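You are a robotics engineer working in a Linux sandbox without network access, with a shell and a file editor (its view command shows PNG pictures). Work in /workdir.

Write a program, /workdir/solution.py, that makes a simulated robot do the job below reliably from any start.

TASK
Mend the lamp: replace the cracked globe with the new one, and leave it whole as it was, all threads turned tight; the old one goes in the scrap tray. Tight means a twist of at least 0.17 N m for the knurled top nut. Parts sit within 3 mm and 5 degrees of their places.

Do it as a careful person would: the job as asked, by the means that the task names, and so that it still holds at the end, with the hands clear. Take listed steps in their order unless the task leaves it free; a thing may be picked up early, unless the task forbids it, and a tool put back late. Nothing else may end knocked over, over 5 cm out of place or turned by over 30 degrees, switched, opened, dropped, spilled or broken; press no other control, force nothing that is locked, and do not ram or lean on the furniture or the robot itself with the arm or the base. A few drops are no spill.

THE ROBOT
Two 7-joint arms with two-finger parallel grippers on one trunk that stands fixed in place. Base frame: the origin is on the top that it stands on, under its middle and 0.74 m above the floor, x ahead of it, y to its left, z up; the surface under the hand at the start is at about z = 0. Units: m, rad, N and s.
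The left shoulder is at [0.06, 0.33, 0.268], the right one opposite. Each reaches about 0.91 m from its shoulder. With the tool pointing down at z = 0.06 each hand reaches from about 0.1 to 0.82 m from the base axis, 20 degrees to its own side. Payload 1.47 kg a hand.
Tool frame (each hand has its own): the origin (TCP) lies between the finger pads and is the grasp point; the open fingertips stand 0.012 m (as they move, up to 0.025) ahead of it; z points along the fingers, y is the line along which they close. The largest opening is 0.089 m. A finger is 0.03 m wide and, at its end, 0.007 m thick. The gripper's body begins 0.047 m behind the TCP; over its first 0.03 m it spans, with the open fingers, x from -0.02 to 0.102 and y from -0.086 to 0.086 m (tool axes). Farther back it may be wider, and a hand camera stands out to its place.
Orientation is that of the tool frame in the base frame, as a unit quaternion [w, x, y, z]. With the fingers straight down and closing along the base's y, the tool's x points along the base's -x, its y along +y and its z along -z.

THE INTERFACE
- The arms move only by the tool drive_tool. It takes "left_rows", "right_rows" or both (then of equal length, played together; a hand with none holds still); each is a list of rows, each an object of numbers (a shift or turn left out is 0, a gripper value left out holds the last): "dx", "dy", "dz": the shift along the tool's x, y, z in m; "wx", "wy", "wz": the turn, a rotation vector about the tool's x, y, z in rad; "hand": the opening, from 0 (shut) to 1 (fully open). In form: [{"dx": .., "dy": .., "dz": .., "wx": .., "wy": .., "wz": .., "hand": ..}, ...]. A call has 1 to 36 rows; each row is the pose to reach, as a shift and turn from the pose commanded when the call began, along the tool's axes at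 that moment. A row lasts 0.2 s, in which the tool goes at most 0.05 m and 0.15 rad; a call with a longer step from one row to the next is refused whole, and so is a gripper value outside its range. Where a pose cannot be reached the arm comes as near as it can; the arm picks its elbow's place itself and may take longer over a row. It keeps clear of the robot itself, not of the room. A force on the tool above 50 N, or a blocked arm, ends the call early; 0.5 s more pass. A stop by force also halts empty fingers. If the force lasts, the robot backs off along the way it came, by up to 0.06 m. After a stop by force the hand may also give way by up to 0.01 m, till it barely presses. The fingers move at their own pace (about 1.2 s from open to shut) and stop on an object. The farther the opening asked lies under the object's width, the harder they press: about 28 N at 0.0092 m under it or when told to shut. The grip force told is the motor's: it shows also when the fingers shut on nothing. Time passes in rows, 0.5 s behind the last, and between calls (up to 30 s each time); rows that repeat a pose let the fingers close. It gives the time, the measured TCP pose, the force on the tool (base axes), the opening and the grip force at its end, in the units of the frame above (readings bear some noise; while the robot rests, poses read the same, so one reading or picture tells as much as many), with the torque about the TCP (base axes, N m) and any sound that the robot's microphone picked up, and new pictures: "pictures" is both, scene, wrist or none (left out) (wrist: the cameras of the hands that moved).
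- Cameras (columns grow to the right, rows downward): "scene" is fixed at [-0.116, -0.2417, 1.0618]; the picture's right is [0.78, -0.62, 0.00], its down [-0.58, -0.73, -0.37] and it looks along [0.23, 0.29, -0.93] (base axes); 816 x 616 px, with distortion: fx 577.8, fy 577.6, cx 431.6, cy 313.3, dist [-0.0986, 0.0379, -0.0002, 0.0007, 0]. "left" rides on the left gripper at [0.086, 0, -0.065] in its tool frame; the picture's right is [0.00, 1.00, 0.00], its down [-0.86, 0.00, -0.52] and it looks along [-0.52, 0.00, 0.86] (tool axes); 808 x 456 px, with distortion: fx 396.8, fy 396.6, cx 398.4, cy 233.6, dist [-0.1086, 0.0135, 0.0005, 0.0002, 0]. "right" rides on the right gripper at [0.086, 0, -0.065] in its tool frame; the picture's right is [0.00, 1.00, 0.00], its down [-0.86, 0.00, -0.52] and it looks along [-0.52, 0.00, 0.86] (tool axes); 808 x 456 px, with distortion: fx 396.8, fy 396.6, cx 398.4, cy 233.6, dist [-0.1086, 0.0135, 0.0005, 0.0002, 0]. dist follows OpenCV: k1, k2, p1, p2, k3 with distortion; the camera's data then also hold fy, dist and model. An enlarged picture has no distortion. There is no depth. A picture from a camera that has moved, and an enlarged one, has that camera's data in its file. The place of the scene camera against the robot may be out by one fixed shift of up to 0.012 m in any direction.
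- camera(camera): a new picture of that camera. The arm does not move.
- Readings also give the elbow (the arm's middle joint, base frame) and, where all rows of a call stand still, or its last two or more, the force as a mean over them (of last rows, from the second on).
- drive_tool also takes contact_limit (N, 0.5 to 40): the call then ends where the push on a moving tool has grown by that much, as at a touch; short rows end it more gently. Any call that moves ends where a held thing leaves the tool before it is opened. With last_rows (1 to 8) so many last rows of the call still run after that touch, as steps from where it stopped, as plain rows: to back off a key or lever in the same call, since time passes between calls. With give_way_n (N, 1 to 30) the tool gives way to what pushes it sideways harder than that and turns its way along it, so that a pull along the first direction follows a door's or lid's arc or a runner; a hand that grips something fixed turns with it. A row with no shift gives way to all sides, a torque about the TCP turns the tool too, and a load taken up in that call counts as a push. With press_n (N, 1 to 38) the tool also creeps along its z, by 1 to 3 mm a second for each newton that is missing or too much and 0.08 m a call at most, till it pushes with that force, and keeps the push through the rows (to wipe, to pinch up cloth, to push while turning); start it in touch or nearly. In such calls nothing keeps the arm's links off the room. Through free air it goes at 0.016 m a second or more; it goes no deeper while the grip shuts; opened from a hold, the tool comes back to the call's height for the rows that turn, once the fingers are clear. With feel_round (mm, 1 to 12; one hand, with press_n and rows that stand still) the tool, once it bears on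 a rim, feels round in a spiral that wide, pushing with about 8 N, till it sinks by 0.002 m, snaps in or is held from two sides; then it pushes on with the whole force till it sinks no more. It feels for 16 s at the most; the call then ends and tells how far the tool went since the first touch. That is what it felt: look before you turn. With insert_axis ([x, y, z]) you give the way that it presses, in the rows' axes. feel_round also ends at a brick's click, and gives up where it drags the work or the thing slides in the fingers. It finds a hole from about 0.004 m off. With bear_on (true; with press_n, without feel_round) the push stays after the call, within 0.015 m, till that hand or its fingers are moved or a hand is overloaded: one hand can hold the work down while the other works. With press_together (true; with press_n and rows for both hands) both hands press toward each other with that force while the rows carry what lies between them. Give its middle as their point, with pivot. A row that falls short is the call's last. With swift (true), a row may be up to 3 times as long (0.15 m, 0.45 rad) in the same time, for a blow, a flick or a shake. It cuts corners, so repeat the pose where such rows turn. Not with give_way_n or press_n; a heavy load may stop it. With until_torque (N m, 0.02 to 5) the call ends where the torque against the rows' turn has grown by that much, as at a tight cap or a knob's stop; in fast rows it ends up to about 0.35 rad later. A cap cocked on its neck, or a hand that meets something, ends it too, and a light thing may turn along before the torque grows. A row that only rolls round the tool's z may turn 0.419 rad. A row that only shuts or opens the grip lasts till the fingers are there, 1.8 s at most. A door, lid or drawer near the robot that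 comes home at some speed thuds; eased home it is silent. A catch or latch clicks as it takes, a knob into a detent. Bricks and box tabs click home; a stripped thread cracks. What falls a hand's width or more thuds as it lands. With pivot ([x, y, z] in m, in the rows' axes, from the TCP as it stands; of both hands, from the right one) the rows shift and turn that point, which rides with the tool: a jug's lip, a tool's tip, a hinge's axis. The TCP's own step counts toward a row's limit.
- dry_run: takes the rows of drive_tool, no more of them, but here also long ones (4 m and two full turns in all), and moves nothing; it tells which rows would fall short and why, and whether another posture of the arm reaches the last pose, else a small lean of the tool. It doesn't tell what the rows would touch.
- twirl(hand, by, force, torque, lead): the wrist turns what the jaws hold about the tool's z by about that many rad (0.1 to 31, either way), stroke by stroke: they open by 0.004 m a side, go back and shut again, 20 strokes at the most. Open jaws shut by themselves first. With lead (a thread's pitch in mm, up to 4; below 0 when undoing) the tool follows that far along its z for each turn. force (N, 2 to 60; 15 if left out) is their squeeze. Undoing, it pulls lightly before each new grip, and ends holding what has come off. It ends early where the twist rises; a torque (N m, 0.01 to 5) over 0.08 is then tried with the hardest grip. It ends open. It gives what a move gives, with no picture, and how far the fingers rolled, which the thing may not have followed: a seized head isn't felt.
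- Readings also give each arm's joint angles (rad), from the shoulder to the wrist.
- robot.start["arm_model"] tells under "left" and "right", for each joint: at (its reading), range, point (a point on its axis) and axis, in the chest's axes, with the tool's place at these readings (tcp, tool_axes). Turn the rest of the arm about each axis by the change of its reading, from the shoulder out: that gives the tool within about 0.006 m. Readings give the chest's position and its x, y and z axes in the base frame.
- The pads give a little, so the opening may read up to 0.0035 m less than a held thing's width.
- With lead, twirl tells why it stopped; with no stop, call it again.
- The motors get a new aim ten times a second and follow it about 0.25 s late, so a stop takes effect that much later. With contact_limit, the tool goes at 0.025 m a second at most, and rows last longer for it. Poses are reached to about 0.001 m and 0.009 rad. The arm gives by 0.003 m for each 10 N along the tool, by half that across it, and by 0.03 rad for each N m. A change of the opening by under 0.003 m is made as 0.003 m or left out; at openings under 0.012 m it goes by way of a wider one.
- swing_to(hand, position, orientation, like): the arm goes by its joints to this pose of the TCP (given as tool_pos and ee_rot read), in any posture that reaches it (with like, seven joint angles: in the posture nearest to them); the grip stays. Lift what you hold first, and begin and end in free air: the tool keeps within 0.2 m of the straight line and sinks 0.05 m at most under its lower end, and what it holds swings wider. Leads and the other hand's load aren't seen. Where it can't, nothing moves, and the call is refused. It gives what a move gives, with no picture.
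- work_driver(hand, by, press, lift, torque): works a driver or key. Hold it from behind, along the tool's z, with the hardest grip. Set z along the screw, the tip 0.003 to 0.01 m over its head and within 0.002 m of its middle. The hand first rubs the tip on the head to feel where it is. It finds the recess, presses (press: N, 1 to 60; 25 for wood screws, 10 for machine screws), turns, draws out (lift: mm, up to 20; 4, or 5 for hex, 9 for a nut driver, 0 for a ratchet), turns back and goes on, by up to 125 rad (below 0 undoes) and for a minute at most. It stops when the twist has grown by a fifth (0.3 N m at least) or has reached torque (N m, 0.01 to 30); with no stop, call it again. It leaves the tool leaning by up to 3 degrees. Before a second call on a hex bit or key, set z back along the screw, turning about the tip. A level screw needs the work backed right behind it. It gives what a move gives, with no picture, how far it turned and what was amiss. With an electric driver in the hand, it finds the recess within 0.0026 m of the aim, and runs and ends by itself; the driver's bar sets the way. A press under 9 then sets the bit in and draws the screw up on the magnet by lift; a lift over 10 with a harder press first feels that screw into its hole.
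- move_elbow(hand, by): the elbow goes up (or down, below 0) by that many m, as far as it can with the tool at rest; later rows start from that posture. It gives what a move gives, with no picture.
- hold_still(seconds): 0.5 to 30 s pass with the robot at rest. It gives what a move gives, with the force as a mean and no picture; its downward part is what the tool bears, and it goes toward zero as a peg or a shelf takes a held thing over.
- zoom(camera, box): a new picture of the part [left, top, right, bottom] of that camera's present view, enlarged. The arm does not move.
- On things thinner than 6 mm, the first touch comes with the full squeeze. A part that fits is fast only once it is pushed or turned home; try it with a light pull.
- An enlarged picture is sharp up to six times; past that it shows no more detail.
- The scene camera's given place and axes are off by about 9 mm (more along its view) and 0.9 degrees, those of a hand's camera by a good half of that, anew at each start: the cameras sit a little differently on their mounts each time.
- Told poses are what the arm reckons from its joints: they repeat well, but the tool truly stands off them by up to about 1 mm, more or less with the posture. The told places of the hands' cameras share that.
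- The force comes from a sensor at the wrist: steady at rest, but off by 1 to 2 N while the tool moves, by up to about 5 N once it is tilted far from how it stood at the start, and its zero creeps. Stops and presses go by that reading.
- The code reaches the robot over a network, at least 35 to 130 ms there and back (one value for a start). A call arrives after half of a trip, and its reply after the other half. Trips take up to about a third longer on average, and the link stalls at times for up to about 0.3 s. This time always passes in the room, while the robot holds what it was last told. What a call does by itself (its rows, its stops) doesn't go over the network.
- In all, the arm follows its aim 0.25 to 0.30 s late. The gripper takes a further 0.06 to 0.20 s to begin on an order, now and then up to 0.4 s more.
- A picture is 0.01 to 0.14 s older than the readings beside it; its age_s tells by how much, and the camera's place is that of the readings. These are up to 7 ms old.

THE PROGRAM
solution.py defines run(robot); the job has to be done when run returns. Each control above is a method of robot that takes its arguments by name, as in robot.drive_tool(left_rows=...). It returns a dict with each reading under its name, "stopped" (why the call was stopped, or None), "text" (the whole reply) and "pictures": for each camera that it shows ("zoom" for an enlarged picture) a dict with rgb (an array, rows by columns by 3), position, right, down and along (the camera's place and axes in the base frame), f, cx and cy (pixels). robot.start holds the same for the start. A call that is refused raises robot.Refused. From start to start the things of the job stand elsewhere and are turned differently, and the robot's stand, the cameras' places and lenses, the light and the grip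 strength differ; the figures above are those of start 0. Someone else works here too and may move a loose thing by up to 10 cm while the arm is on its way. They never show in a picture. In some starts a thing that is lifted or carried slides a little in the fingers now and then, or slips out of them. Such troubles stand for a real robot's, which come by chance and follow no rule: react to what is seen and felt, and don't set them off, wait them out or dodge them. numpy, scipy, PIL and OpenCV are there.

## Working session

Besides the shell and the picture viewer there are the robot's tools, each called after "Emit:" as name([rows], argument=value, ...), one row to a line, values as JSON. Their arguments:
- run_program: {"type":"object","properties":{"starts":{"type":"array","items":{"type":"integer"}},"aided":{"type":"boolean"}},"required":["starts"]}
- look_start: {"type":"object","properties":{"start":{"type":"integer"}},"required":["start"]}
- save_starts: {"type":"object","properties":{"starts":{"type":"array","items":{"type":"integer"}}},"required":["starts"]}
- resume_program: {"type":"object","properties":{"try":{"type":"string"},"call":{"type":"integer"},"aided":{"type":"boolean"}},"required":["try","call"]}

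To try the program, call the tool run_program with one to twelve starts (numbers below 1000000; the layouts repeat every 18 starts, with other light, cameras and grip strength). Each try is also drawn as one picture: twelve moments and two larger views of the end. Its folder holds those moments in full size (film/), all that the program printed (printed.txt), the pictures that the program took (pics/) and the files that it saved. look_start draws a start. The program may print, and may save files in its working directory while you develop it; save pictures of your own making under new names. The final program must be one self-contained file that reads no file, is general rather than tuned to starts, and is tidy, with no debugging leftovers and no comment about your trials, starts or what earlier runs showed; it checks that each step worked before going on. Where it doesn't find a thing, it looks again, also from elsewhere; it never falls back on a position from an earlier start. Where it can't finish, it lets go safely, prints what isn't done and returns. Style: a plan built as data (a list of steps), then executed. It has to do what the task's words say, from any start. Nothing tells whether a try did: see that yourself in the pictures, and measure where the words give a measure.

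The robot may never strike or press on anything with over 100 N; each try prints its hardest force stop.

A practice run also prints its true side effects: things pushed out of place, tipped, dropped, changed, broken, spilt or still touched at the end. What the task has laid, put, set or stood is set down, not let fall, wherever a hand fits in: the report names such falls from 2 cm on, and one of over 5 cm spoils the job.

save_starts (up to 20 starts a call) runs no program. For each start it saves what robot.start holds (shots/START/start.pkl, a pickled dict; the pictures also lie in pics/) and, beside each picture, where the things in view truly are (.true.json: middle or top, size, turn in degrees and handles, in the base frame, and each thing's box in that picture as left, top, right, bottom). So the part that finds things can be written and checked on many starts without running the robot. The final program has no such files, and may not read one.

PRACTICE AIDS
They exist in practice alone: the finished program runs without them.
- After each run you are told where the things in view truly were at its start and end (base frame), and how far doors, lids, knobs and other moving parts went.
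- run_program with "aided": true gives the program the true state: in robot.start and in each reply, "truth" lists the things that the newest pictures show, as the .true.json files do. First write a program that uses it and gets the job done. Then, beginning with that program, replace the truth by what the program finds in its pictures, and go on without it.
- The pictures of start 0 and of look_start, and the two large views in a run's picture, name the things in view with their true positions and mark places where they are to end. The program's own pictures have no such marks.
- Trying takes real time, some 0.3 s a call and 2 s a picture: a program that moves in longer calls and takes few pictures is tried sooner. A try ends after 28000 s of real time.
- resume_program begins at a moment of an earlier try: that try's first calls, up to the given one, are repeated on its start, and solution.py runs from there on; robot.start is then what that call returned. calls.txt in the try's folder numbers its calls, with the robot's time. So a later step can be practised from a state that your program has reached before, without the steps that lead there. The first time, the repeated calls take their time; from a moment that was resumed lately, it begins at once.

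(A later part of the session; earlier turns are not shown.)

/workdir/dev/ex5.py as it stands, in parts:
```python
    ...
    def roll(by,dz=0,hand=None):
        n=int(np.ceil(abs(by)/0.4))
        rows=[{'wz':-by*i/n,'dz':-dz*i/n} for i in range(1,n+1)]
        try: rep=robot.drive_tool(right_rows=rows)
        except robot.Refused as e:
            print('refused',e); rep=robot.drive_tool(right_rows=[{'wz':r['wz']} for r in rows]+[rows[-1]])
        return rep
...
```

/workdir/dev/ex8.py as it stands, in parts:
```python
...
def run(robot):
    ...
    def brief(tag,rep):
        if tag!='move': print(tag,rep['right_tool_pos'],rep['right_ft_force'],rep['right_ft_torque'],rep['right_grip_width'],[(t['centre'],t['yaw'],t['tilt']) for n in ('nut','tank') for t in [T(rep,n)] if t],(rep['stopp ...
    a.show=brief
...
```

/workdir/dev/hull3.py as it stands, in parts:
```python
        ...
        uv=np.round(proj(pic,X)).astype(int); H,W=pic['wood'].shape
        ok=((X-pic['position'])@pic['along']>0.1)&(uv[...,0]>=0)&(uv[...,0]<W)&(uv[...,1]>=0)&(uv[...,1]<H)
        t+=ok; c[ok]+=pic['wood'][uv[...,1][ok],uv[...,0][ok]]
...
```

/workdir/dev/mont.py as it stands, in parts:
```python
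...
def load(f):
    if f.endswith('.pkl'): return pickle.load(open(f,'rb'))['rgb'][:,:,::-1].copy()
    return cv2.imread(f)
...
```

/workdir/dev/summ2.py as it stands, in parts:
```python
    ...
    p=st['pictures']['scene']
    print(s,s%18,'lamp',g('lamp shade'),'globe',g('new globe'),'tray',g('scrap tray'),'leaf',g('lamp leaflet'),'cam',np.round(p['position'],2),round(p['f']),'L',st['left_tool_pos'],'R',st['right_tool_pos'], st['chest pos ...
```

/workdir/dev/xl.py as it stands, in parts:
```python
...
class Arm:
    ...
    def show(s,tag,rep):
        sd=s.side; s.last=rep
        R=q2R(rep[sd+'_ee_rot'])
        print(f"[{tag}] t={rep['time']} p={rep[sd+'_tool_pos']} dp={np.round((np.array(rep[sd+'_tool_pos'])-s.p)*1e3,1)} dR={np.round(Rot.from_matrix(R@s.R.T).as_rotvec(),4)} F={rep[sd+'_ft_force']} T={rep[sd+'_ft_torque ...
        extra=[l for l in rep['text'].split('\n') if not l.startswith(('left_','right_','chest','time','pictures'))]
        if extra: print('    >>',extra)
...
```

View /workdir/dev/m.png

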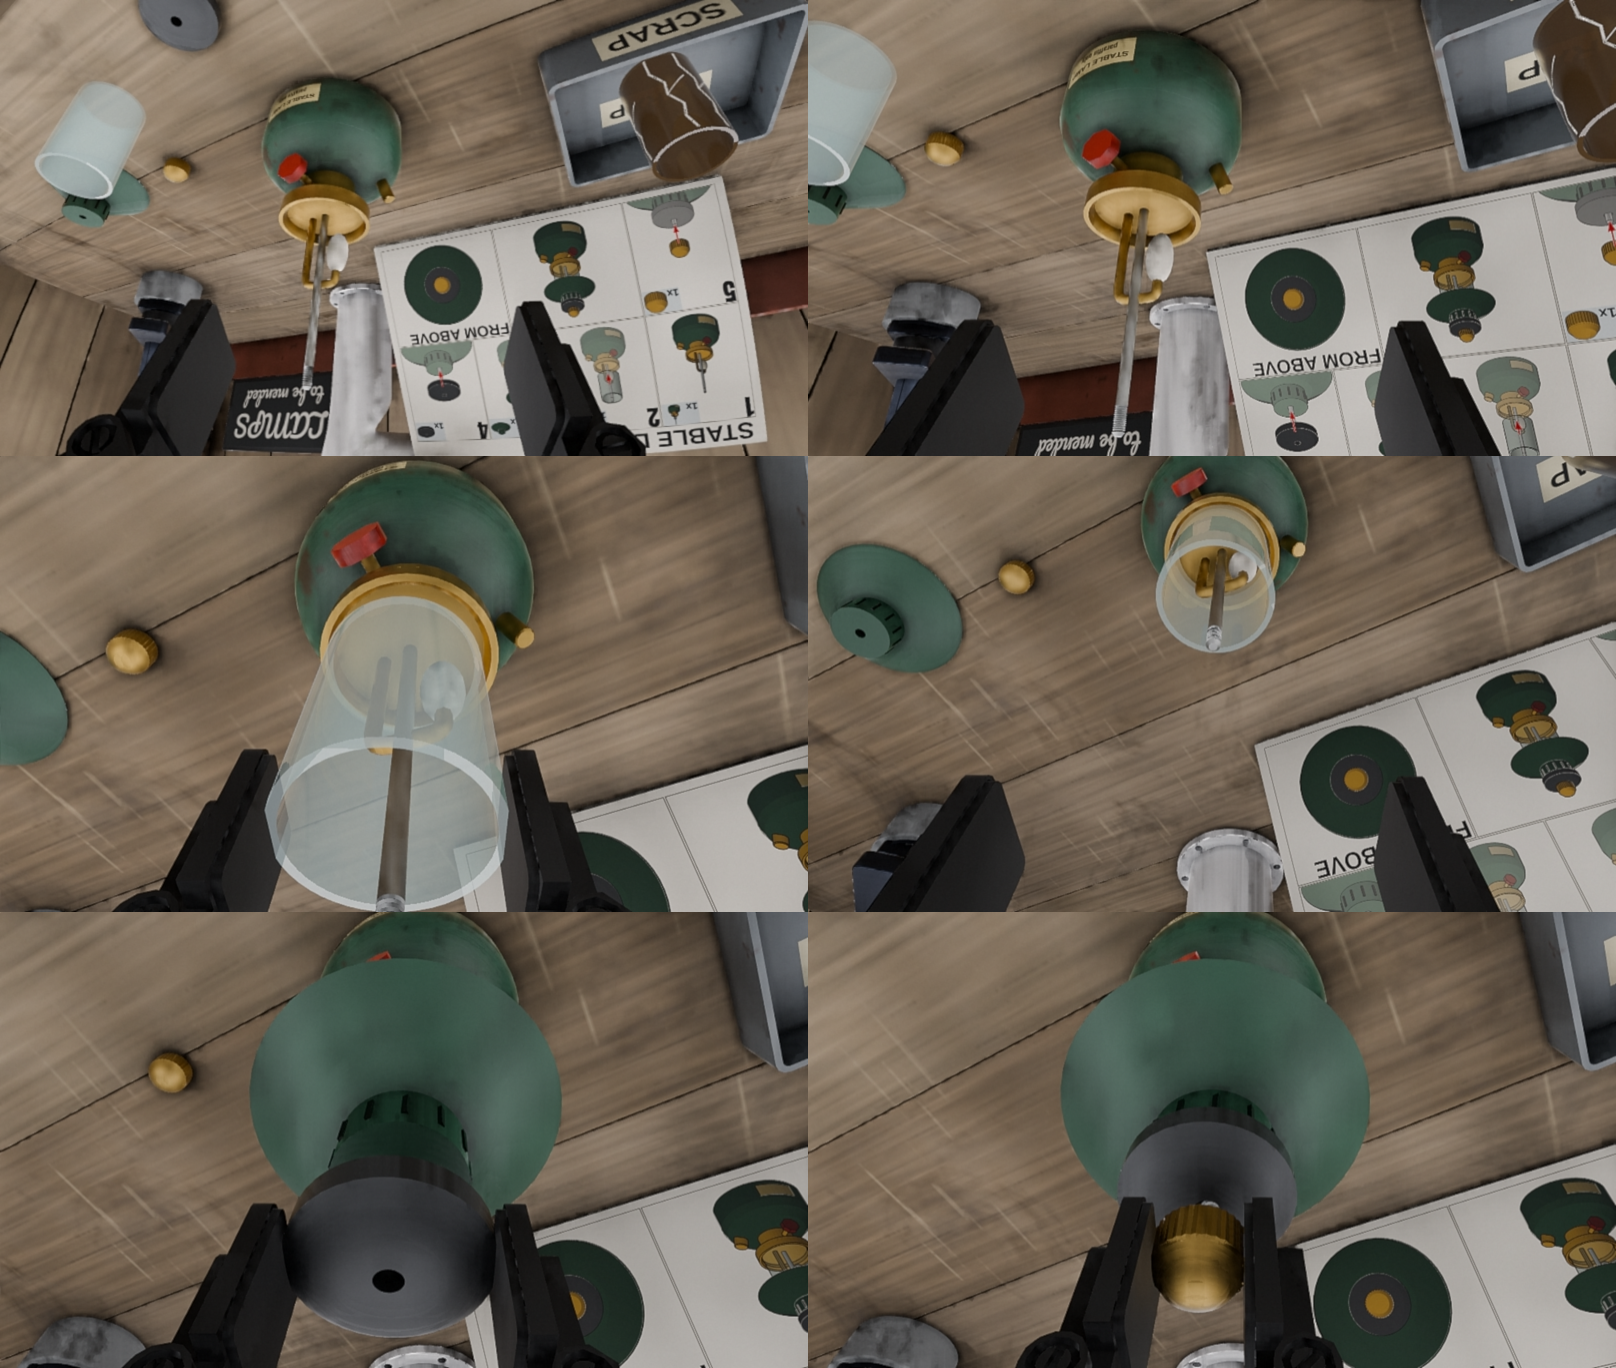

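View /workdir/dev/m2.png

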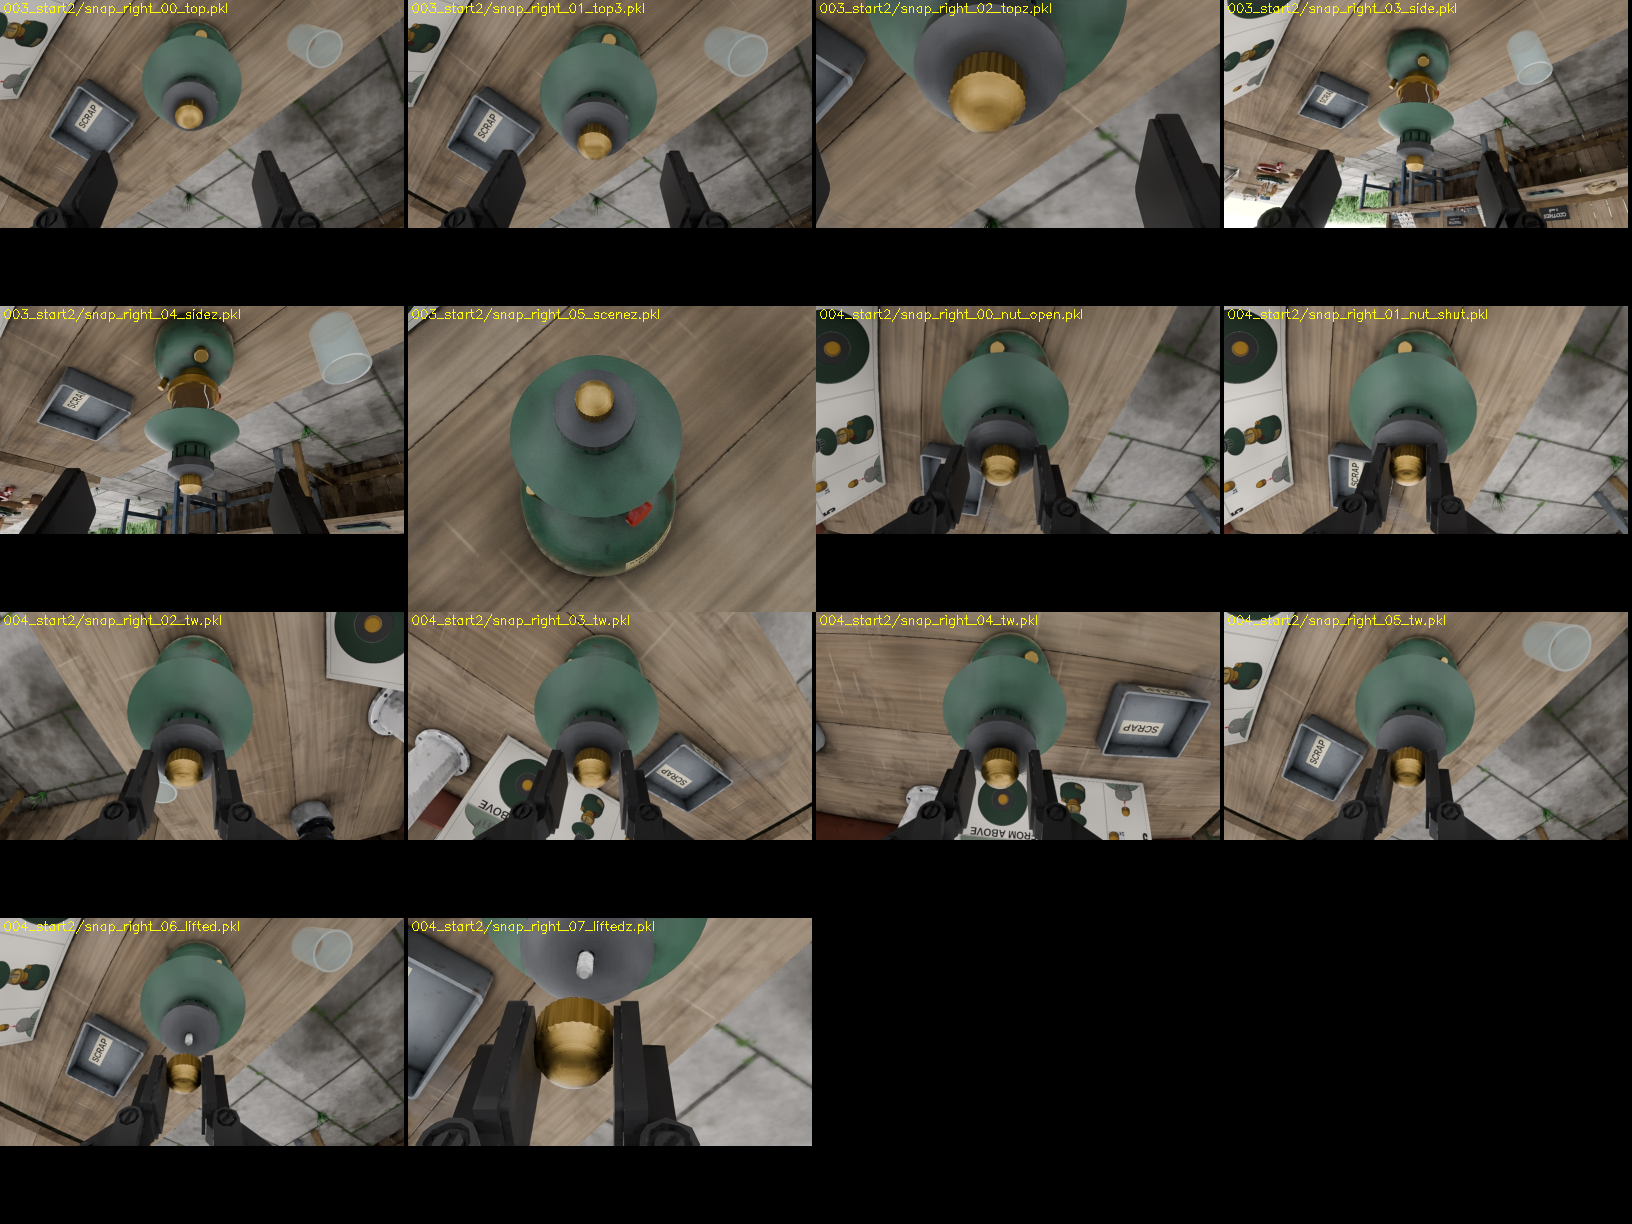

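```bash
cd /workdir; cat > dev/col.py <<'E'
import pickle,numpy as np,glob,cv2
Hs=0; refs=[]
for s in range(36):
    st=pickle.load(open(f'shots/{s}/start.pkl','rb'))
    o=[]
    for cam in ('scene','left','right'):
        im=np.log(cv2.GaussianBlur(st['pictures'][cam]['rgb'].astype(np.float32),(0,0),1.0)+4)
        a=im[...,0]-im[...,1]; b=im[...,2]-im[...,1]; l=im[...,1]
        m=(a-b>0.2)&(a-b<0.75)&(l>np.log(60))&(a<0.35)&(a>0.02)
        ref=np.array([np.median(x[m]) for x in (a,b,l)])
        w=(l>np.log(170))&(np.abs(a-b)<0.2); 
        o.append('%s %.2f %.2f %3d (%.2f) white %s'%(cam[0],ref[0],ref[1],np.exp(ref[2]),m.mean(),'%.2f %.2f'%(np.median(a[w]),np.median(b[w])) if w.sum()>100 else '   -   '))
        k=l>np.log(25)
        Hs=Hs+np.histogram2d((b-ref[1])[k],(a-ref[0])[k],bins=[np.arange(-1.2,0.8,.01),np.arange(-1.0,1.2,.01)])[0]
    print(s,' | '.join(o))
im=cv2.applyColorMap((np.log1p(Hs)/np.log1p(Hs.max())*255).astype(np.uint8),cv2.COLORMAP_JET); im=cv2.resize(im,None,fx=4,fy=4,interpolation=0)
for v in np.arange(-1.2,1.2,.2):
    x=int((v+1)*400); y=int((v+1.2)*400); cv2.line(im,(x,0),(x,900),(255,255,255)); cv2.line(im,(0,y),(900,y),(255,255,255)); cv2.putText(im,'%.1f'%v,(x,12),0,.4,(255,255,255)); cv2.putText(im,'%.1f'%v,(0,y),0,.4,(255,255,255))
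cv2.imwrite('dev/m.png',im)
E
python3 dev/col.py
```

```text
0 s 0.12 -0.19 105 (0.37) white -0.02 0.01 | l 0.13 -0.19 105 (0.60) white 0.00 -0.02 | r 0.17 -0.20 123 (0.61) white 0.04 -0.04
1 s 0.13 -0.18 104 (0.44) white -0.00 0.00 | l 0.08 -0.18 121 (0.34) white -0.03 -0.03 | r 0.14 -0.18 108 (0.41) white 0.02 -0.02
2 s 0.13 -0.17 102 (0.46) white -0.00 0.00 | l 0.11 -0.15 110 (0.36) white 0.00 -0.05 | r 0.14 -0.18 100 (0.43) white 0.02 -0.02
3 s 0.14 -0.18  95 (0.40) white 0.01 0.01 | l 0.12 -0.18 119 (0.53) white -0.00 -0.03 | r 0.11 -0.15 119 (0.56) white -0.00 -0.01
4 s 0.15 -0.21 101 (0.52) white 0.01 -0.02 | l 0.15 -0.18 111 (0.42) white 0.02 -0.03 | r 0.10 -0.18 121 (0.40) white -0.03 -0.01
5 s 0.16 -0.21 100 (0.36) white 0.02 -0.01 | l 0.12 -0.18 121 (0.59) white -0.00 -0.02 | r 0.10 -0.16 128 (0.46) white -0.01 -0.01
6 s 0.08 -0.15 108 (0.24) white -0.05 0.01 | l 0.12 -0.15 105 (0.35) white    -    | r 0.09 -0.14 117 (0.15) white -0.04 0.02
7 s 0.08 -0.16  97 (0.31) white -0.07 0.04 | l 0.13 -0.20 105 (0.41) white 0.01 -0.04 | r 0.09 -0.18 120 (0.41) white -0.03 -0.01
8 s 0.12 -0.15 112 (0.44) white 0.01 -0.02 | l 0.10 -0.13 115 (0.14) white -0.03 0.02 | r 0.13 -0.14 117 (0.47) white 0.02 -0.01
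9 s 0.09 -0.15  98 (0.32) white -0.03 0.02 | l 0.15 -0.18 123 (0.56) white 0.03 -0.02 | r 0.10 -0.18  96 (0.42) white -0.02 -0.02
10 s 0.14 -0.17  97 (0.37) white -0.01 0.02 | l 0.13 -0.17 101 (0.58) white -0.00 -0.01 | r 0.20 -0.18 109 (0.62) white 0.07 -0.03
11 s 0.11 -0.16 104 (0.45) white -0.02 0.01 | l 0.15 -0.18 122 (0.43) white 0.04 -0.04 | r 0.11 -0.16 130 (0.45) white -0.01 -0.01
12 s 0.16 -0.18 105 (0.37) white 0.03 -0.01 | l 0.13 -0.16  96 (0.31) white -0.00 0.01 | r 0.16 -0.21 107 (0.29) white 0.04 -0.04
13 s 0.10 -0.15  91 (0.36) white -0.03 0.03 | l 0.11 -0.15 119 (0.47) white -0.00 0.00 | r 0.10 -0.15 100 (0.40) white    -   
14 s 0.09 -0.16 111 (0.40) white -0.03 0.01 | l 0.16 -0.18 101 (0.39) white    -    | r 0.11 -0.16 152 (0.50) white 0.00 -0.01
15 s 0.12 -0.17 100 (0.50) white -0.01 0.00 | l 0.13 -0.17 115 (0.40) white 0.02 -0.03 | r 0.09 -0.15 111 (0.26) white -0.04 0.02
16 s 0.12 -0.17 103 (0.34) white -0.02 0.01 | l 0.13 -0.15 125 (0.59) white 0.01 -0.01 | r 0.13 -0.15 133 (0.60) white 0.01 -0.02
17 s 0.10 -0.15  96 (0.39) white -0.03 0.02 | l 0.09 -0.14  91 (0.23) white -0.04 0.02 | r 0.09 -0.14 101 (0.23) white -0.03 0.01
18 s 0.14 -0.16 102 (0.32) white 0.01 0.01 | l 0.12 -0.14 111 (0.51) white 0.01 -0.00 | r 0.11 -0.14  98 (0.40) white -0.01 0.01
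19 s 0.12 -0.17 106 (0.48) white -0.01 -0.00 | l 0.11 -0.16 113 (0.38) white -0.00 -0.01 | r 0.14 -0.18 113 (0.42) white 0.02 -0.02
20 s 0.12 -0.15 111 (0.38) white -0.02 0.03 | l 0.13 -0.14 134 (0.40) white 0.02 -0.01 | r 0.13 -0.13 121 (0.41) white 0.01 0.01
21 s 0.11 -0.15  99 (0.41) white -0.03 0.03 | l 0.16 -0.16  98 (0.49) white 0.02 -0.01 | r 0.12 -0.16 115 (0.58) white -0.00 -0.02
22 s 0.14 -0.18 101 (0.49) white -0.00 0.00 | l 0.14 -0.15 119 (0.40) white 0.03 -0.00 | r 0.18 -0.20 109 (0.50) white 0.05 -0.04
23 s 0.12 -0.16 107 (0.29) white -0.02 0.02 | l 0.14 -0.18 118 (0.54) white 0.02 -0.04 | r 0.13 -0.16 107 (0.57) white 0.01 -0.01
24 s 0.10 -0.16 102 (0.40) white -0.03 0.03 | l 0.11 -0.18 133 (0.38) white 0.00 -0.03 | r 0.13 -0.20 101 (0.45) white 0.00 -0.04
25 s 0.10 -0.14 101 (0.28) white -0.03 0.03 | l 0.14 -0.16 122 (0.42) white 0.04 -0.04 | r 0.13 -0.17 117 (0.42) white 0.02 -0.04
26 s 0.11 -0.15 109 (0.44) white -0.01 0.00 | l 0.12 -0.16 127 (0.42) white 0.01 -0.02 | r 0.13 -0.16 121 (0.46) white 0.02 -0.02
27 s 0.12 -0.17  99 (0.44) white -0.01 0.01 | l 0.14 -0.18 123 (0.56) white 0.02 -0.02 | r 0.14 -0.20  95 (0.49) white    -   
28 s 0.14 -0.18 102 (0.37) white 0.00 0.01 | l 0.11 -0.18 136 (0.56) white -0.02 -0.03 | r 0.10 -0.17 125 (0.58) white -0.01 -0.02
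29 s 0.12 -0.15 115 (0.43) white -0.00 0.02 | l 0.11 -0.16 133 (0.35) white 0.00 -0.02 | r 0.08 -0.16  96 (0.25) white -0.05 0.01
30 s 0.14 -0.18  98 (0.19) white 0.01 -0.00 | l 0.11 -0.17 115 (0.30) white -0.01 -0.00 | r 0.12 -0.17 100 (0.28) white 0.00 -0.01
31 s 0.08 -0.15  95 (0.13) white -0.06 0.04 | l 0.09 -0.15 123 (0.22) white 0.04 -0.09 | r 0.10 -0.15 120 (0.44) white -0.00 -0.00
32 s 0.10 -0.17 118 (0.49) white -0.02 -0.00 | l 0.10 -0.15 125 (0.40) white -0.01 0.00 | r 0.13 -0.18 105 (0.44) white 0.01 -0.03
33 s 0.14 -0.19 101 (0.47) white 0.01 -0.01 | l 0.14 -0.18 114 (0.47) white 0.03 -0.04 | r 0.18 -0.21  88 (0.45) white    -   
34 s 0.14 -0.18 106 (0.38) white -0.00 0.01 | l 0.14 -0.17 118 (0.61) white 0.02 -0.02 | r 0.12 -0.12 109 (0.18) white -0.02 0.05
35 s 0.17 -0.18  98 (0.37) white 0.04 -0.01 | l 0.12 -0.15 109 (0.50) white -0.00 -0.01 | r 0.12 -0.14 111 (0.52) white 0.01 -0.00
```

View /workdir/dev/m.png

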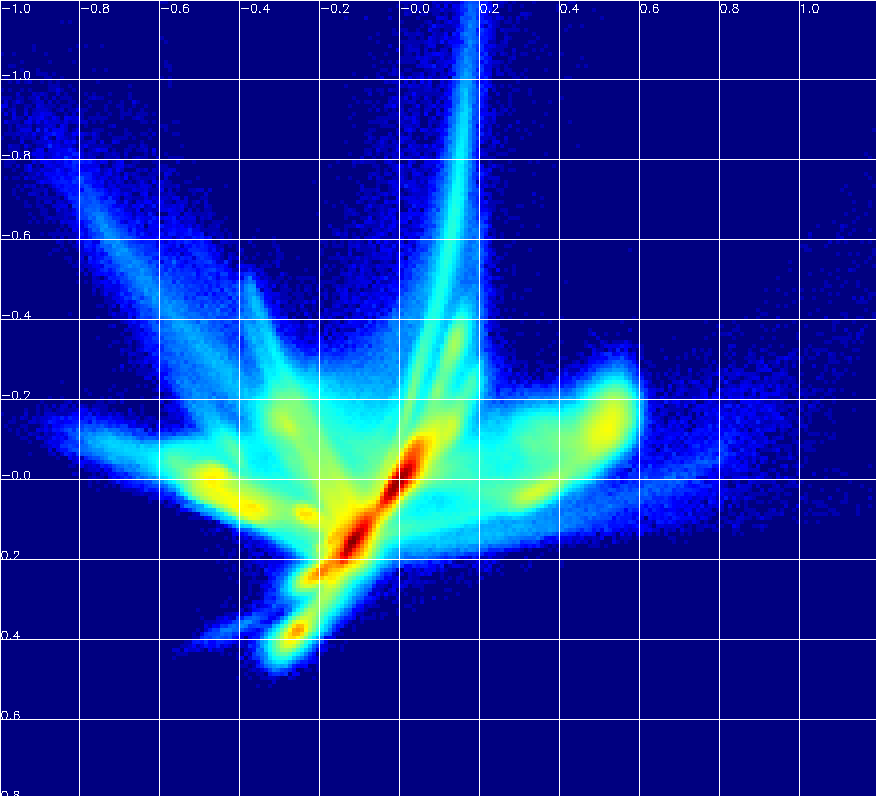

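```bash
mkdir -p /workdir/src; cd /workdir; cat > src/a_head.py <<'E'
"""Mend the lamp: strip it, swap the cracked globe for the new one, and build it up again."""
import itertools

import cv2
import numpy as np
from scipy import ndimage
from scipy.spatial.transform import Rotation

UP = np.array([0.0, 0.0, 1.0])


class Trouble(Exception):
    """A step did not work out as it should."""


def unit(v):
    return v / np.linalg.norm(v, axis=-1, keepdims=True)


def turned(rotvec):
    return Rotation.from_rotvec(rotvec).as_matrix()


def wrap(angle):
    return (angle + np.pi) % (2 * np.pi) - np.pi


def ramp(x, low, high):
    return np.clip((x - low) / (high - low), 0, 1)


def frame_of(axis):
    """Three axes as columns, the last along the given one."""
    first = unit(np.cross([0, 1, 0] if abs(axis[1]) < 0.9 else [1, 0, 0], axis))
    return np.column_stack([first, np.cross(axis, first), axis])


def fingertip(width):
    """How far the fingertips stand ahead of the TCP at this opening."""
    return np.sqrt(0.055 ** 2 - (width / 2 - 0.009) ** 2) - 0.030

E
cat > src/b_shapes.py <<'E'

# ---------------------------------------------------------------- shapes

class Solid:
    """A body of revolution. Its outline is (radius, height) in mm, anticlockwise; creases are corners that show."""

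    def __init__(self, colour, outline, creases=()):
        self.colour = colour
        self.r, self.z = np.array(outline, float).T / 1000
        self.radius, self.height, self.bore = self.r.max(), self.z.max(), self.r.min()
        self.crease = np.isin(np.arange(len(outline)), creases)
        self.dr, self.dz = np.roll(self.r, -1) - self.r, np.roll(self.z, -1) - self.z
        section = np.zeros((int(self.height * 4000) + 5, int(self.radius * 4000) + 5), np.uint8)
        cv2.fillPoly(section, [np.round(np.c_[self.r, self.z] * 4000 + [0, 2]).astype(np.int32)], 1)
        self.section = cv2.erode(section, np.ones((5, 5), np.uint8)).astype(bool)

    def holds(self, points):
        row = np.clip(points[..., 2] * 4000 + 2.5, 0, self.section.shape[0] - 1).astype(int)
        column = np.minimum(np.hypot(points[..., 0], points[..., 1]) * 4000 + 0.5, self.section.shape[1] - 1)
        return self.section[row, column.astype(int)]

    def edges(self, eye):
        """Points and tangents of the lines that an eye sees on it, all in its own frame."""
        reach, bearing = np.hypot(eye[0], eye[1]), np.arctan2(eye[1], eye[0])
        points, tangents = [], []
        for i in np.flatnonzero(self.r > 0.001):
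            angle = np.linspace(0, 2 * np.pi, int(24 + 1200 * self.r[i]), endpoint=False)
            before, after = (self.dz[k] * (reach * np.cos(angle - bearing) - self.r[i])
                             > self.dr[k] * (eye[2] - self.z[i]) for k in (i - 1, i))
            angle = angle[(before | after) if self.crease[i] else (before != after)]
            points.append(np.c_[self.r[i] * np.cos(angle), self.r[i] * np.sin(angle), self.z[i] + 0 * angle])
            tangents.append(np.c_[-np.sin(angle), np.cos(angle), 0 * angle])
        for i in np.flatnonzero((self.dz > 0.001) & (self.r > 0.001)):
            graze = (self.r[i] + self.dr[i] / self.dz[i] * (eye[2] - self.z[i])) / max(reach, 1e-6)
            count = int(1 + np.hypot(self.dr[i], self.dz[i]) / 0.004)
            for angle in bearing + np.array([1, -1]) * np.arccos(graze) if abs(graze) < 1 else ():
                flat = np.array([np.cos(angle), np.sin(angle), 0])
                side = self.dr[i] * flat + self.dz[i] * UP
                points.append(self.r[i] * flat + self.z[i] * UP + np.outer((np.arange(count) + 0.5) / count, side))
                tangents.append(np.tile(unit(side), (count, 1)))
        return np.vstack(points), np.vstack(tangents)


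class Body:
    """Solids that move as one, each as (solid, height of its foot), with the place of the foot and the axis."""

    def __init__(self, solids, foot, axis=UP):
        self.solids, self.foot, self.axis = solids, np.array(foot, float), np.array(axis, float)
        self.radius = max(solid.radius for solid, _ in solids)
        self.height = max(solid.height + lift for solid, lift in solids)

    @property
    def middle(self):
        return self.foot + self.axis * self.height / 2

    def moved(self, shift, turn=(0, 0, 0)):
        axis = turned(turn) @ self.axis
        return Body(self.solids, self.middle + shift - axis * self.height / 2, axis)

    def hides(self, points, eye):
        """Which of the points it hides from the eye."""
        axes = frame_of(self.axis)
        start, way = (points - self.foot) @ axes, unit(eye - points) @ axes
        steps = np.cumsum(np.linspace(0.0005, 0.004, 120))
        path = start[:, None] + way[:, None] * steps[:, None]
        return np.any([solid.holds(path - lift * UP).any(1) for solid, lift in self.solids], 0)

    def edges(self, eye):
        """Points, tangents, outward directions and colours of its lines."""
        axes = frame_of(self.axis)
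        found = []
        for solid, lift in self.solids:
            points, tangents = solid.edges((eye - self.foot) @ axes - lift * UP)
            outward = points - UP * solid.height / 2
            found.append(((points + lift * UP) @ axes.T + self.foot, tangents @ axes.T, outward @ axes.T,
                          np.full(len(points), solid.colour)))
        return [np.concatenate(column) for column in zip(*found)]

    def patches(self):
        """Convex sets of points that draw it from the foot up, each with its colour."""
        axes = frame_of(self.axis)
        angle = np.linspace(0, 2 * np.pi, 20, endpoint=False)
        ring = np.c_[np.cos(angle), np.sin(angle)] @ axes[:, :2].T
        for solid, lift in self.solids:
            rings = [self.foot + r * ring + (z + lift) * self.axis for r, z in zip(solid.r, solid.z)]
            for i in np.flatnonzero(solid.dz > 0):
                yield solid.colour, np.vstack([rings[i], rings[(i + 1) % len(rings)]])


WOOD, GREEN, BRASS, SLATE, GLASS, AMBER, BLUE, RED, STEEL = range(9)

TANK = Solid(GREEN, [(0, 0), (58, 0), (58, 34), (54, 46), (44, 56), (20, 63), (0, 63)])
GALLERY = Solid(BRASS, [(0, 0), (20, 0), (20, 25), (34, 25), (34, 39), (31, 39), (31, 31), (0, 31)], (4,))
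ROD = Solid(STEEL, [(0, 0), (3, 0), (3, 129), (2, 130), (0, 130)])
GLOBE = [(26.5, 0), (29, 0), (29, 80), (26.5, 80)]
NEW_GLOBE, OLD_GLOBE = Solid(GLASS, GLOBE), Solid(AMBER, GLOBE)
SHADE = Solid(GREEN, [(56, 0), (59, 0), (59, 1), (22, 26), (22, 43), (3.7, 43), (3.7, 20), (26, 20)], (4, 5))
COWL = Solid(SLATE, [(3.7, 0), (27, 0), (27, 8), (10, 14), (3.7, 14)], (4,))
NUT = Solid(BRASS, [(0, 0), (12.3, 0), (12.3, 11), (10, 15.5), (6, 18.2), (0, 19)])

E
cat > src/c_vision.py <<'E'

# ---------------------------------------------------------------- pictures

def colour_maps(rgb):
    """For each colour of the job, how surely each pixel has it (0 to 1), judged against the bench's wood."""
    red, green, blue = np.log(cv2.GaussianBlur(rgb, (0, 0), 0.8) + 4).transpose(2, 0, 1)
    a, b = red - green, blue - green
    wood = np.array([0.125, -0.17, np.log(110)])
    for spread in (0.09, 0.06, 0.06):
        near = (np.hypot(a - wood[0], b - wood[1]) < spread) & (green > np.log(55))
        if near.mean() > 0.02:
            wood = np.array([np.median(x[near]) for x in (a, b, green)])
    a, b, light = a - wood[0], b - wood[1], green - wood[2]
    cool, tint = 0.8 * b - 0.6 * a, 0.8 * a + 0.6 * b
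    grey = ramp(abs(tint + 0.01), 0.12, 0.07)
    return {
        WOOD: ramp(cool, 0.13, 0.07) * ramp(cool, -0.30, -0.22) * ramp(abs(tint), 0.12, 0.07),
        GREEN: ramp(tint, -0.10, -0.18) * ramp(b, -0.22, -0.14),
        BRASS: ramp(b, -0.15, -0.28) * ramp(a, -0.08, -0.03) * ramp(a, 0.32, 0.25),
        SLATE: ramp(cool, 0.10, 0.17) * grey * ramp(light, -1.9, -1.5) * ramp(light, 0.35, 0.1),
        GLASS: ramp(cool, 0.06, 0.14) * ramp(tint, -0.16, -0.10) * ramp(tint, 0.02, -0.01) * ramp(light, -0.05, 0.12),
        AMBER: ramp(cool, -0.05, -0.15) * ramp(a, 0.0, 0.05) * ramp(a, 0.35, 0.28),
        BLUE: ramp(cool, 0.20, 0.26) * ramp(cool, 0.46, 0.38) * grey,
        RED: ramp(a, 0.25, 0.35) * ramp(b, -0.35, -0.28),
        STEEL: ramp(cool, 0.08, 0.15) * grey * ramp(light, -0.2, 0.1),
    }


class View:
    """A picture freed of distortion, with the camera's place and a mask of where the room shows in it."""

    def __init__(self, picture, mount=None):
        rgb = np.asarray(picture['rgb'], np.float32)
        lens = np.array([[picture['f'], 0, picture['cx']], [0, picture.get('fy', picture['f']), picture['cy']],
                         [0, 0, 1.0]])
        self.size = (rgb.shape[1] + 60, rgb.shape[0] + 30)
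        self.f, self.centre = picture['f'], np.array([picture['cx'] + 30, picture['cy'] + 15])
        plain = np.array([[self.f, 0, self.centre[0]], [0, self.f, self.centre[1]], [0, 0, 1.0]])
        dist = np.array(picture.get('dist', [0] * 5), float)
        source = cv2.initUndistortRectifyMap(lens, dist, None, plain, self.size, cv2.CV_32FC1)
        self.rgb = np.maximum(cv2.remap(rgb, *source, cv2.INTER_CUBIC), 0)
        self.inside = cv2.remap(np.ones(rgb.shape[:2], np.uint8), *source, cv2.INTER_NEAREST)
        self.inside = cv2.erode(self.inside, np.ones((5, 5), np.uint8))
        self.clear = self.inside.copy()
        self.colours = colour_maps(self.rgb)
        self.tones = np.sqrt(self.rgb + 4)
        self.told_eye = np.array(picture['position'], float)
        told_axes = np.array([picture[key] for key in ('right', 'down', 'along')], float).T
        self.told_axes = Rotation.from_matrix(told_axes).as_matrix()
        self.remount(np.zeros(6) if mount is None else mount)

    def remount(self, mount):
        """Corrects the told place by a shift and a turn in the camera's axes."""
        self.eye = self.told_eye + self.told_axes @ mount[:3]
        self.axes = self.told_axes @ turned(mount[3:])

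    def depth(self, points):
        return (points - self.eye) @ self.axes[:, 2]

    def pixels(self, points):
        local = (points - self.eye) @ self.axes
        return self.centre + self.f * local[..., :2] / np.maximum(local[..., 2:], 0.01)

    def place(self, pixels, height):
        """Where the rays through these pixels come to that height."""
        flat = (np.asarray(pixels, float) - self.centre) / self.f
        way = np.concatenate([flat, np.ones(flat.shape[:-1] + (1,))], -1) @ self.axes.T
        return self.eye + way * (height - self.eye[2]) / np.minimum(way[..., 2:], -1e-3)

    def sample(self, image, pixels):
        flat = np.clip(pixels, -9, 3000).astype(np.float32).reshape(-1, pixels.shape[-2], 2)
        return cv2.remap(image, flat, None, cv2.INTER_LINEAR).reshape(pixels.shape[:-1] + image.shape[2:])

    def fill(self, image, points, value, corner=0):
        hull = cv2.convexHull(np.round((np.clip(self.pixels(points), -9000, 9000) - corner) * 8).astype(np.int32))
        cv2.fillConvexPoly(image, hull, int(value), shift=3)

    def cover_fingers(self, tcp, axes, width, margin):
        tip, inner = fingertip(width) + margin, width / 2 - margin / 2
        finger = [(inner, tip), (inner + 0.009 + margin, tip), (inner + 0.015 + margin, tip - 0.016),
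                  (inner + 0.024 + margin, tip - 0.05), (inner, tip - 0.05)]
        lever = [(inner + 0.004, tip - 0.042), (inner + 0.026 + margin, tip - 0.034), (0.086, -0.05), (0.012, -0.05)]
        for side, corners in itertools.product((-1, 1), (finger, lever)):
            points = [(x * (0.015 + margin), side * y, z) for x in (-1, 1) for y, z in corners]
            self.fill(self.clear, tcp + np.array(points) @ axes.T, 0)


def edge_offsets(view, body, others, reach):
    """Follows the body's lines in the view: their points, normals in the picture, offsets there, and weights."""
    points, tangents, outward, colours = body.edges(view.eye)
    pixels = view.pixels(points)
    keep = view.sample(view.clear, pixels[None])[0] > 0
    for other in [body] + others:
        keep[keep] = ~other.hides(points[keep], view.eye)
    points, pixels, colours = points[keep], pixels[keep], colours[keep]
    if len(points) == 0:
        return points, pixels, np.zeros(0), np.zeros(0)
    along = unit(view.pixels(points + 1e-4 * tangents[keep]) - pixels + 1e-9)
    normal = along[:, ::-1] * [1, -1]
    normal *= np.sign(np.sum(normal * (view.pixels(points + 0.01 * outward[keep]) - pixels), 1, keepdims=True) + 1e-9)
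    step = max(0.5, reach / 12)
    run = np.arange(-20, 21) * step
    grid = pixels[:, None, None] + normal[:, None, None] * run[:, None, None] \
        + along[:, None, None] * np.array([-1.5, 0, 1.5])[:, None]
    if reach > 3:
        share = np.zeros(grid.shape[:2])
        for colour in set(colours):
            share[colours == colour] = view.sample(view.colours[colour], grid[colours == colour]).mean(2)
        strength = ndimage.correlate1d(share, np.r_[np.ones(6), 0, -np.ones(6)] / 6, axis=1)
    else:
        tones = view.sample(view.tones, grid).mean(2)
        slope = ndimage.gaussian_filter1d(tones, 1.5, axis=1, order=1) / step
        hue = slope - slope.mean(2, keepdims=True)
        strength = np.sqrt(np.sum(slope ** 2 + 8 * hue ** 2, 2)) / 1.5
    usable = ndimage.minimum_filter1d(view.sample(view.clear, grid).min(2), 5, axis=1)
    best = 1 + np.argmax((strength * usable * np.exp(-0.5 * (run / reach) ** 2))[:, 1:-1], 1)
    low, top, high = (strength[np.arange(len(best)), best + k] for k in (-1, 0, 1))
    offset = run[best] + step * np.clip((high - low) / (2 * np.maximum(2 * top - low - high, 1e-6)), -1, 1)
    return points, normal, offset, ramp(top, 0.15, 0.6) * usable[np.arange(len(best)), best]


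def fit(views, body, slack, others=(), reaches=(8, 5, 2.5, 2, 1.5), mount=None):
    """Fits a body's lines to the views; slack says how far it may shift and turn (six figures, base axes).
    With a mount, that is fitted too. Returns the body, the mount and the share of its lines that were found."""
    prior = np.r_[np.maximum(slack, 1e-6), np.array([0.006] * 3 + [0.008] * 3) * (1e-5 if mount is None else 1),
                  np.full(3 * len(views), 0.0004 if len(views) > 1 else 1e-6)]
    state = np.zeros(len(prior))
    if mount is not None:
        state[6:12] = mount
    for reach in reaches:
        rows, offsets, weights = [], [], []
        for k, view in enumerate(views):
            if mount is not None:
                view.remount(state[6:12])
            posed = body.moved(state[:3] + state[12 + 3 * k:15 + 3 * k], state[3:6])
            points, normal, offset, weight = edge_offsets(view, posed, list(others), reach)
            local = (points - view.eye) @ view.axes
            pull = view.f / local[:, 2:] * np.c_[normal, -np.sum(normal * local[:, :2], 1) / local[:, 2]]
            row = np.zeros((len(points), len(prior)))
            row[:, :3] = row[:, 12 + 3 * k:15 + 3 * k] = pull @ view.axes.T
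            row[:, 3:6] = np.cross(points - posed.middle, row[:, :3])
            row[:, 6:9], row[:, 9:12] = -pull, np.cross(pull, local)
            rows.append(row), offsets.append(offset), weights.append(weight)
        rows, offsets, weights = (np.concatenate(x) for x in (rows, offsets, weights))
        change = np.zeros(len(prior))
        for scale in np.array([1.0, 0.6, 0.4, 0.3, 0.3]) * reach:
            trust = weights / (1 + ((offsets - rows @ change) / scale) ** 2) ** 2 / (1.5 + scale) ** 2
            change = np.linalg.solve(rows.T * trust @ rows + np.diag(prior ** -2.0),
                                     rows.T * trust @ offsets - state / prior ** 2)
        state += change
    found = np.sum((weights > 0.3) & (abs(offsets - rows @ change) < 1.0)) / max(len(offsets), 25)
    return body.moved(state[:3], state[3:6]), state[6:12], found

E
cat > dev/vt.py <<'E'
import sys,pickle,glob,time
import numpy as np, cv2
exec(''.join(open(f).read() for f in sorted(glob.glob('/workdir/src/[abc]_*.py'))))
np.set_printoptions(precision=4,suppress=True,linewidth=160)
def q2R(q): return Rotation.from_quat([q[1],q[2],q[3],q[0]]).as_matrix()
def load(f,mount=None,margin=0.002):
    d=pickle.load(open(f,'rb')); v=View(d,mount); v.d=d; v.tcp=np.array(d['tool_pos']); v.R=q2R(d['ee_rot']); v.name=f
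    if d.get('cam')!='scene': v.cover_fingers(v.tcp,v.R,d['grip_width'],margin)
    return v
def draw(v,bodies,others=(),S=2,box=None):
    im=cv2.resize(np.clip(v.rgb,0,255).astype(np.uint8)[:,:,::-1],None,fx=S,fy=S,interpolation=cv2.INTER_CUBIC)
    cv2.drawContours(im,cv2.findContours(cv2.resize(v.clear,None,fx=S,fy=S,interpolation=0),cv2.RETR_LIST,1)[0],-1,(255,128,0),1)
    for b in bodies:
        p,n,o,w=edge_offsets(v,b,list(others),1.5)
        for u,oo,ww in zip(v.pixels(p),o,w):
            cv2.circle(im,tuple(np.round(((u+.5)*S-.5)*8).astype(int)),8,(0,255,0) if abs(oo)<0.7 and ww>.3 else (0,0,255),-1,shift=3)
    return im if box is None else im[box[1]*S:box[3]*S,box[0]*S:box[2]*S]
def sheet(ims,cols,out='/workdir/dev/m.png'):
    H=max(i.shape[0] for i in ims); W=max(i.shape[1] for i in ims); S=np.zeros(((len(ims)+cols-1)//cols*H,cols*W,3),np.uint8)
    for k,i in enumerate(ims): S[k//cols*H:k//cols*H+i.shape[0],k%cols*W:k%cols*W+i.shape[1]]=i
    cv2.imwrite(out,S)
LAMP=[(TANK,0),(GALLERY,.063),(OLD_GLOBE,.094),(SHADE,.157),(COWL,.2),(NUT,.214)]
E
cat > dev/t1.py <<'E'
exec(open('/workdir/dev/vt.py').read())
V=[load(f,margin=0.012) for f in sorted(glob.glob('runs/005_start2/snap_right_0[0-8]*.pkl'))]
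t=time.time()
b,m,f=fit(V,Body(LAMP,[.445,-.19,0]),[.02,.02,0,0,0,0],reaches=(30,20,12,8,5,2.5,2,1.5,1.5),mount=np.zeros(6))
print(b.foot,m,f,time.time()-t)
V=[load(f,m) for f in sorted(glob.glob('runs/005_start2/snap_right_0[0-8]*.pkl'))]
sheet([draw(v,[b],box=(250,20,620,400)) for v in V[::2][:4]],2)
E
python3 dev/t1.py
```

```text
[ 0.438  -0.1985 -0.    ] [ 0.0101 -0.0004 -0.0116 -0.0105 -0.0019 -0.003 ] 0.7020068156001514 1.5640268325805664
```

View /workdir/dev/m.png

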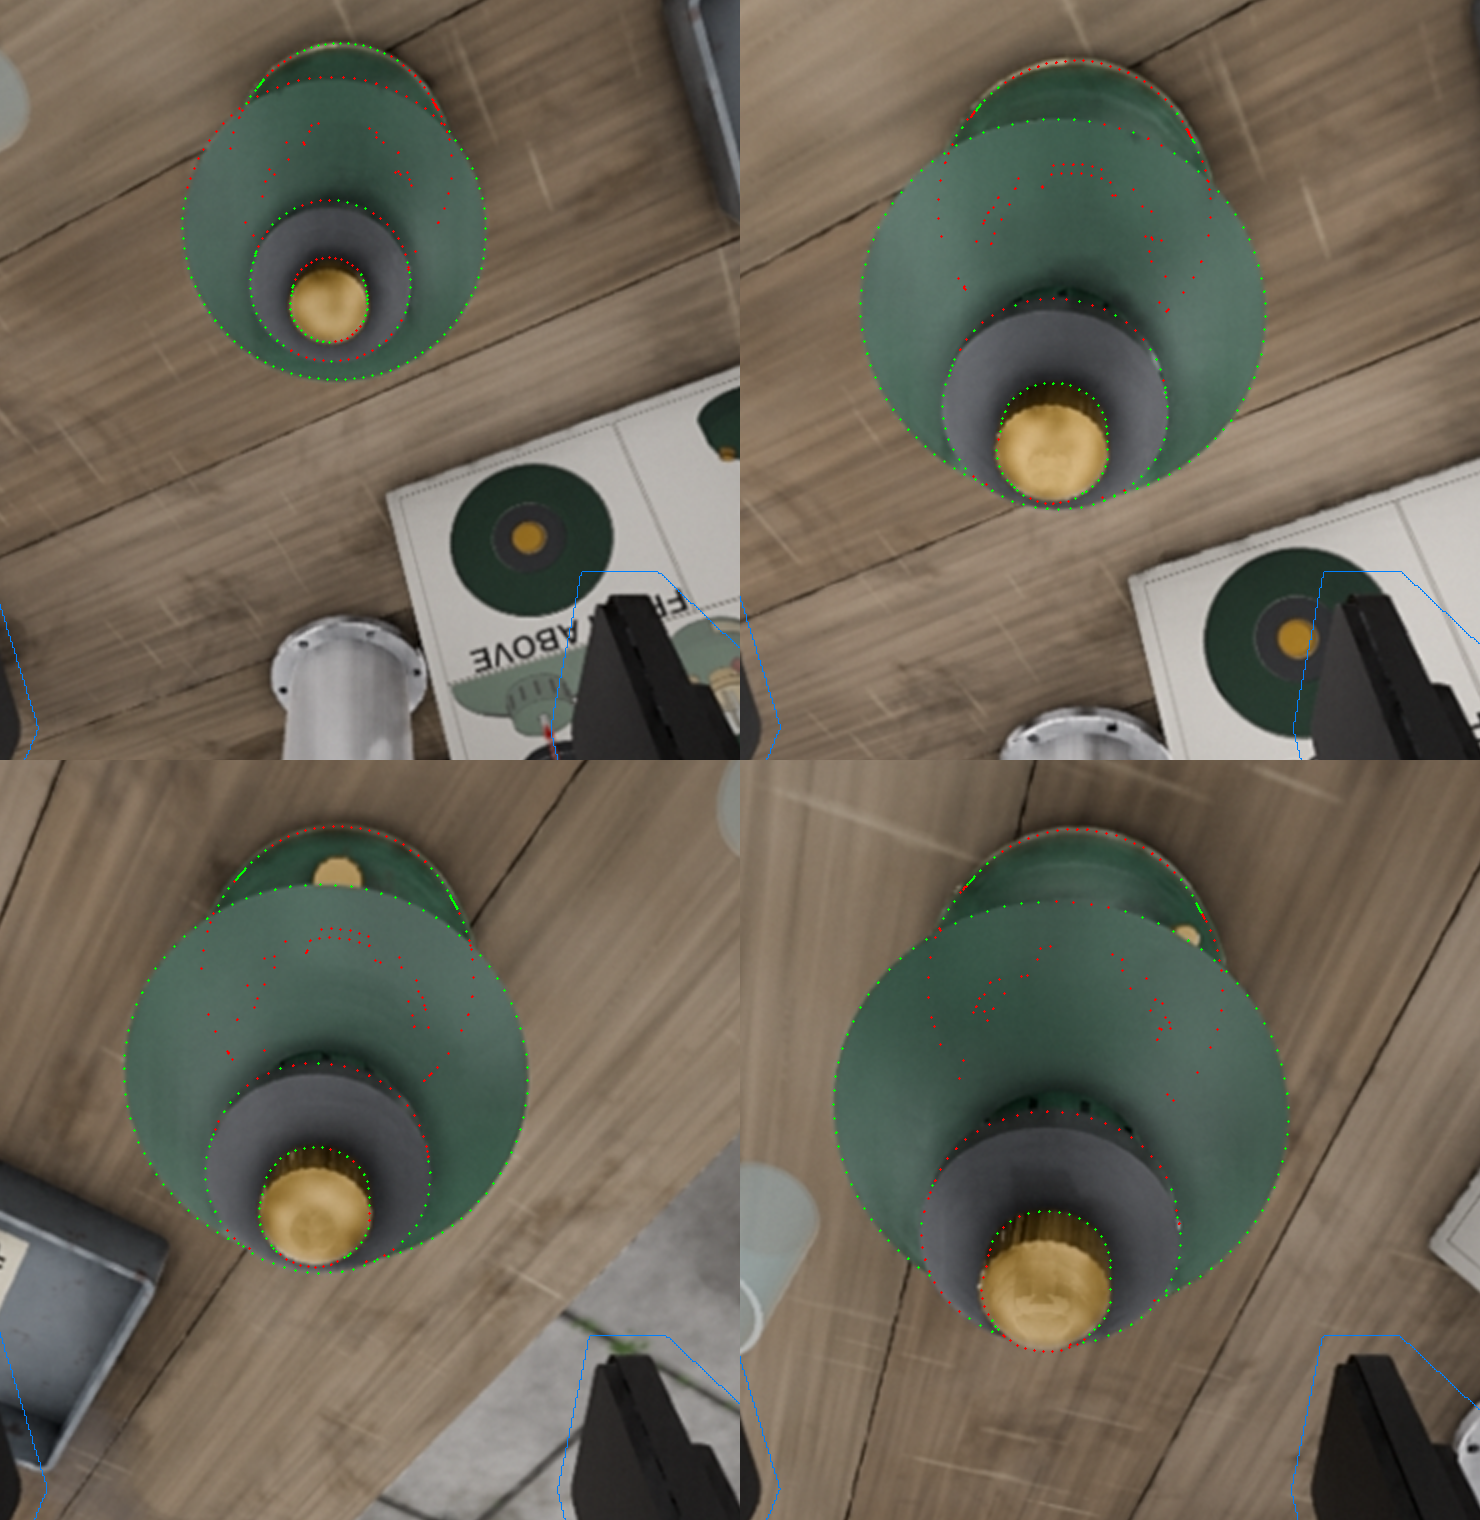

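```bash
cd /workdir; python3 - <<'E'
import pickle,cv2,numpy as np
def L(f,b,s): 
    im=pickle.load(open(f,'rb'))['rgb'][b[1]:b[3],b[0]:b[2],::-1]; im=(255*(im/255.)**0.75).astype(np.uint8)
    return cv2.resize(cv2.resize(im,None,fx=s,fy=s,interpolation=cv2.INTER_CUBIC),(540,540))
R='runs/009_start2/snap_right_'
ims=[L('runs/010_start2/snap_right_01_bare_side_z.pkl',(210,10,470,270),2),L('runs/003_start2/snap_right_04_sidez.pkl',(270,160,510,400),2),L(R+'42_bare2_z.pkl',(200,20,630,450),2),
L(R+'14_cowl_table1_z.pkl',(230,130,530,430),2),L(R+'24_shade_table1_z.pkl',(180,30,600,450),2),L('runs/004_start2/snap_right_07_liftedz.pkl',(190,60,510,380),2)]
cv2.imwrite('dev/m.png',np.vstack([np.hstack(ims[i:i+3]) for i in (0,3)]))
E
```

```text
(no output)
```

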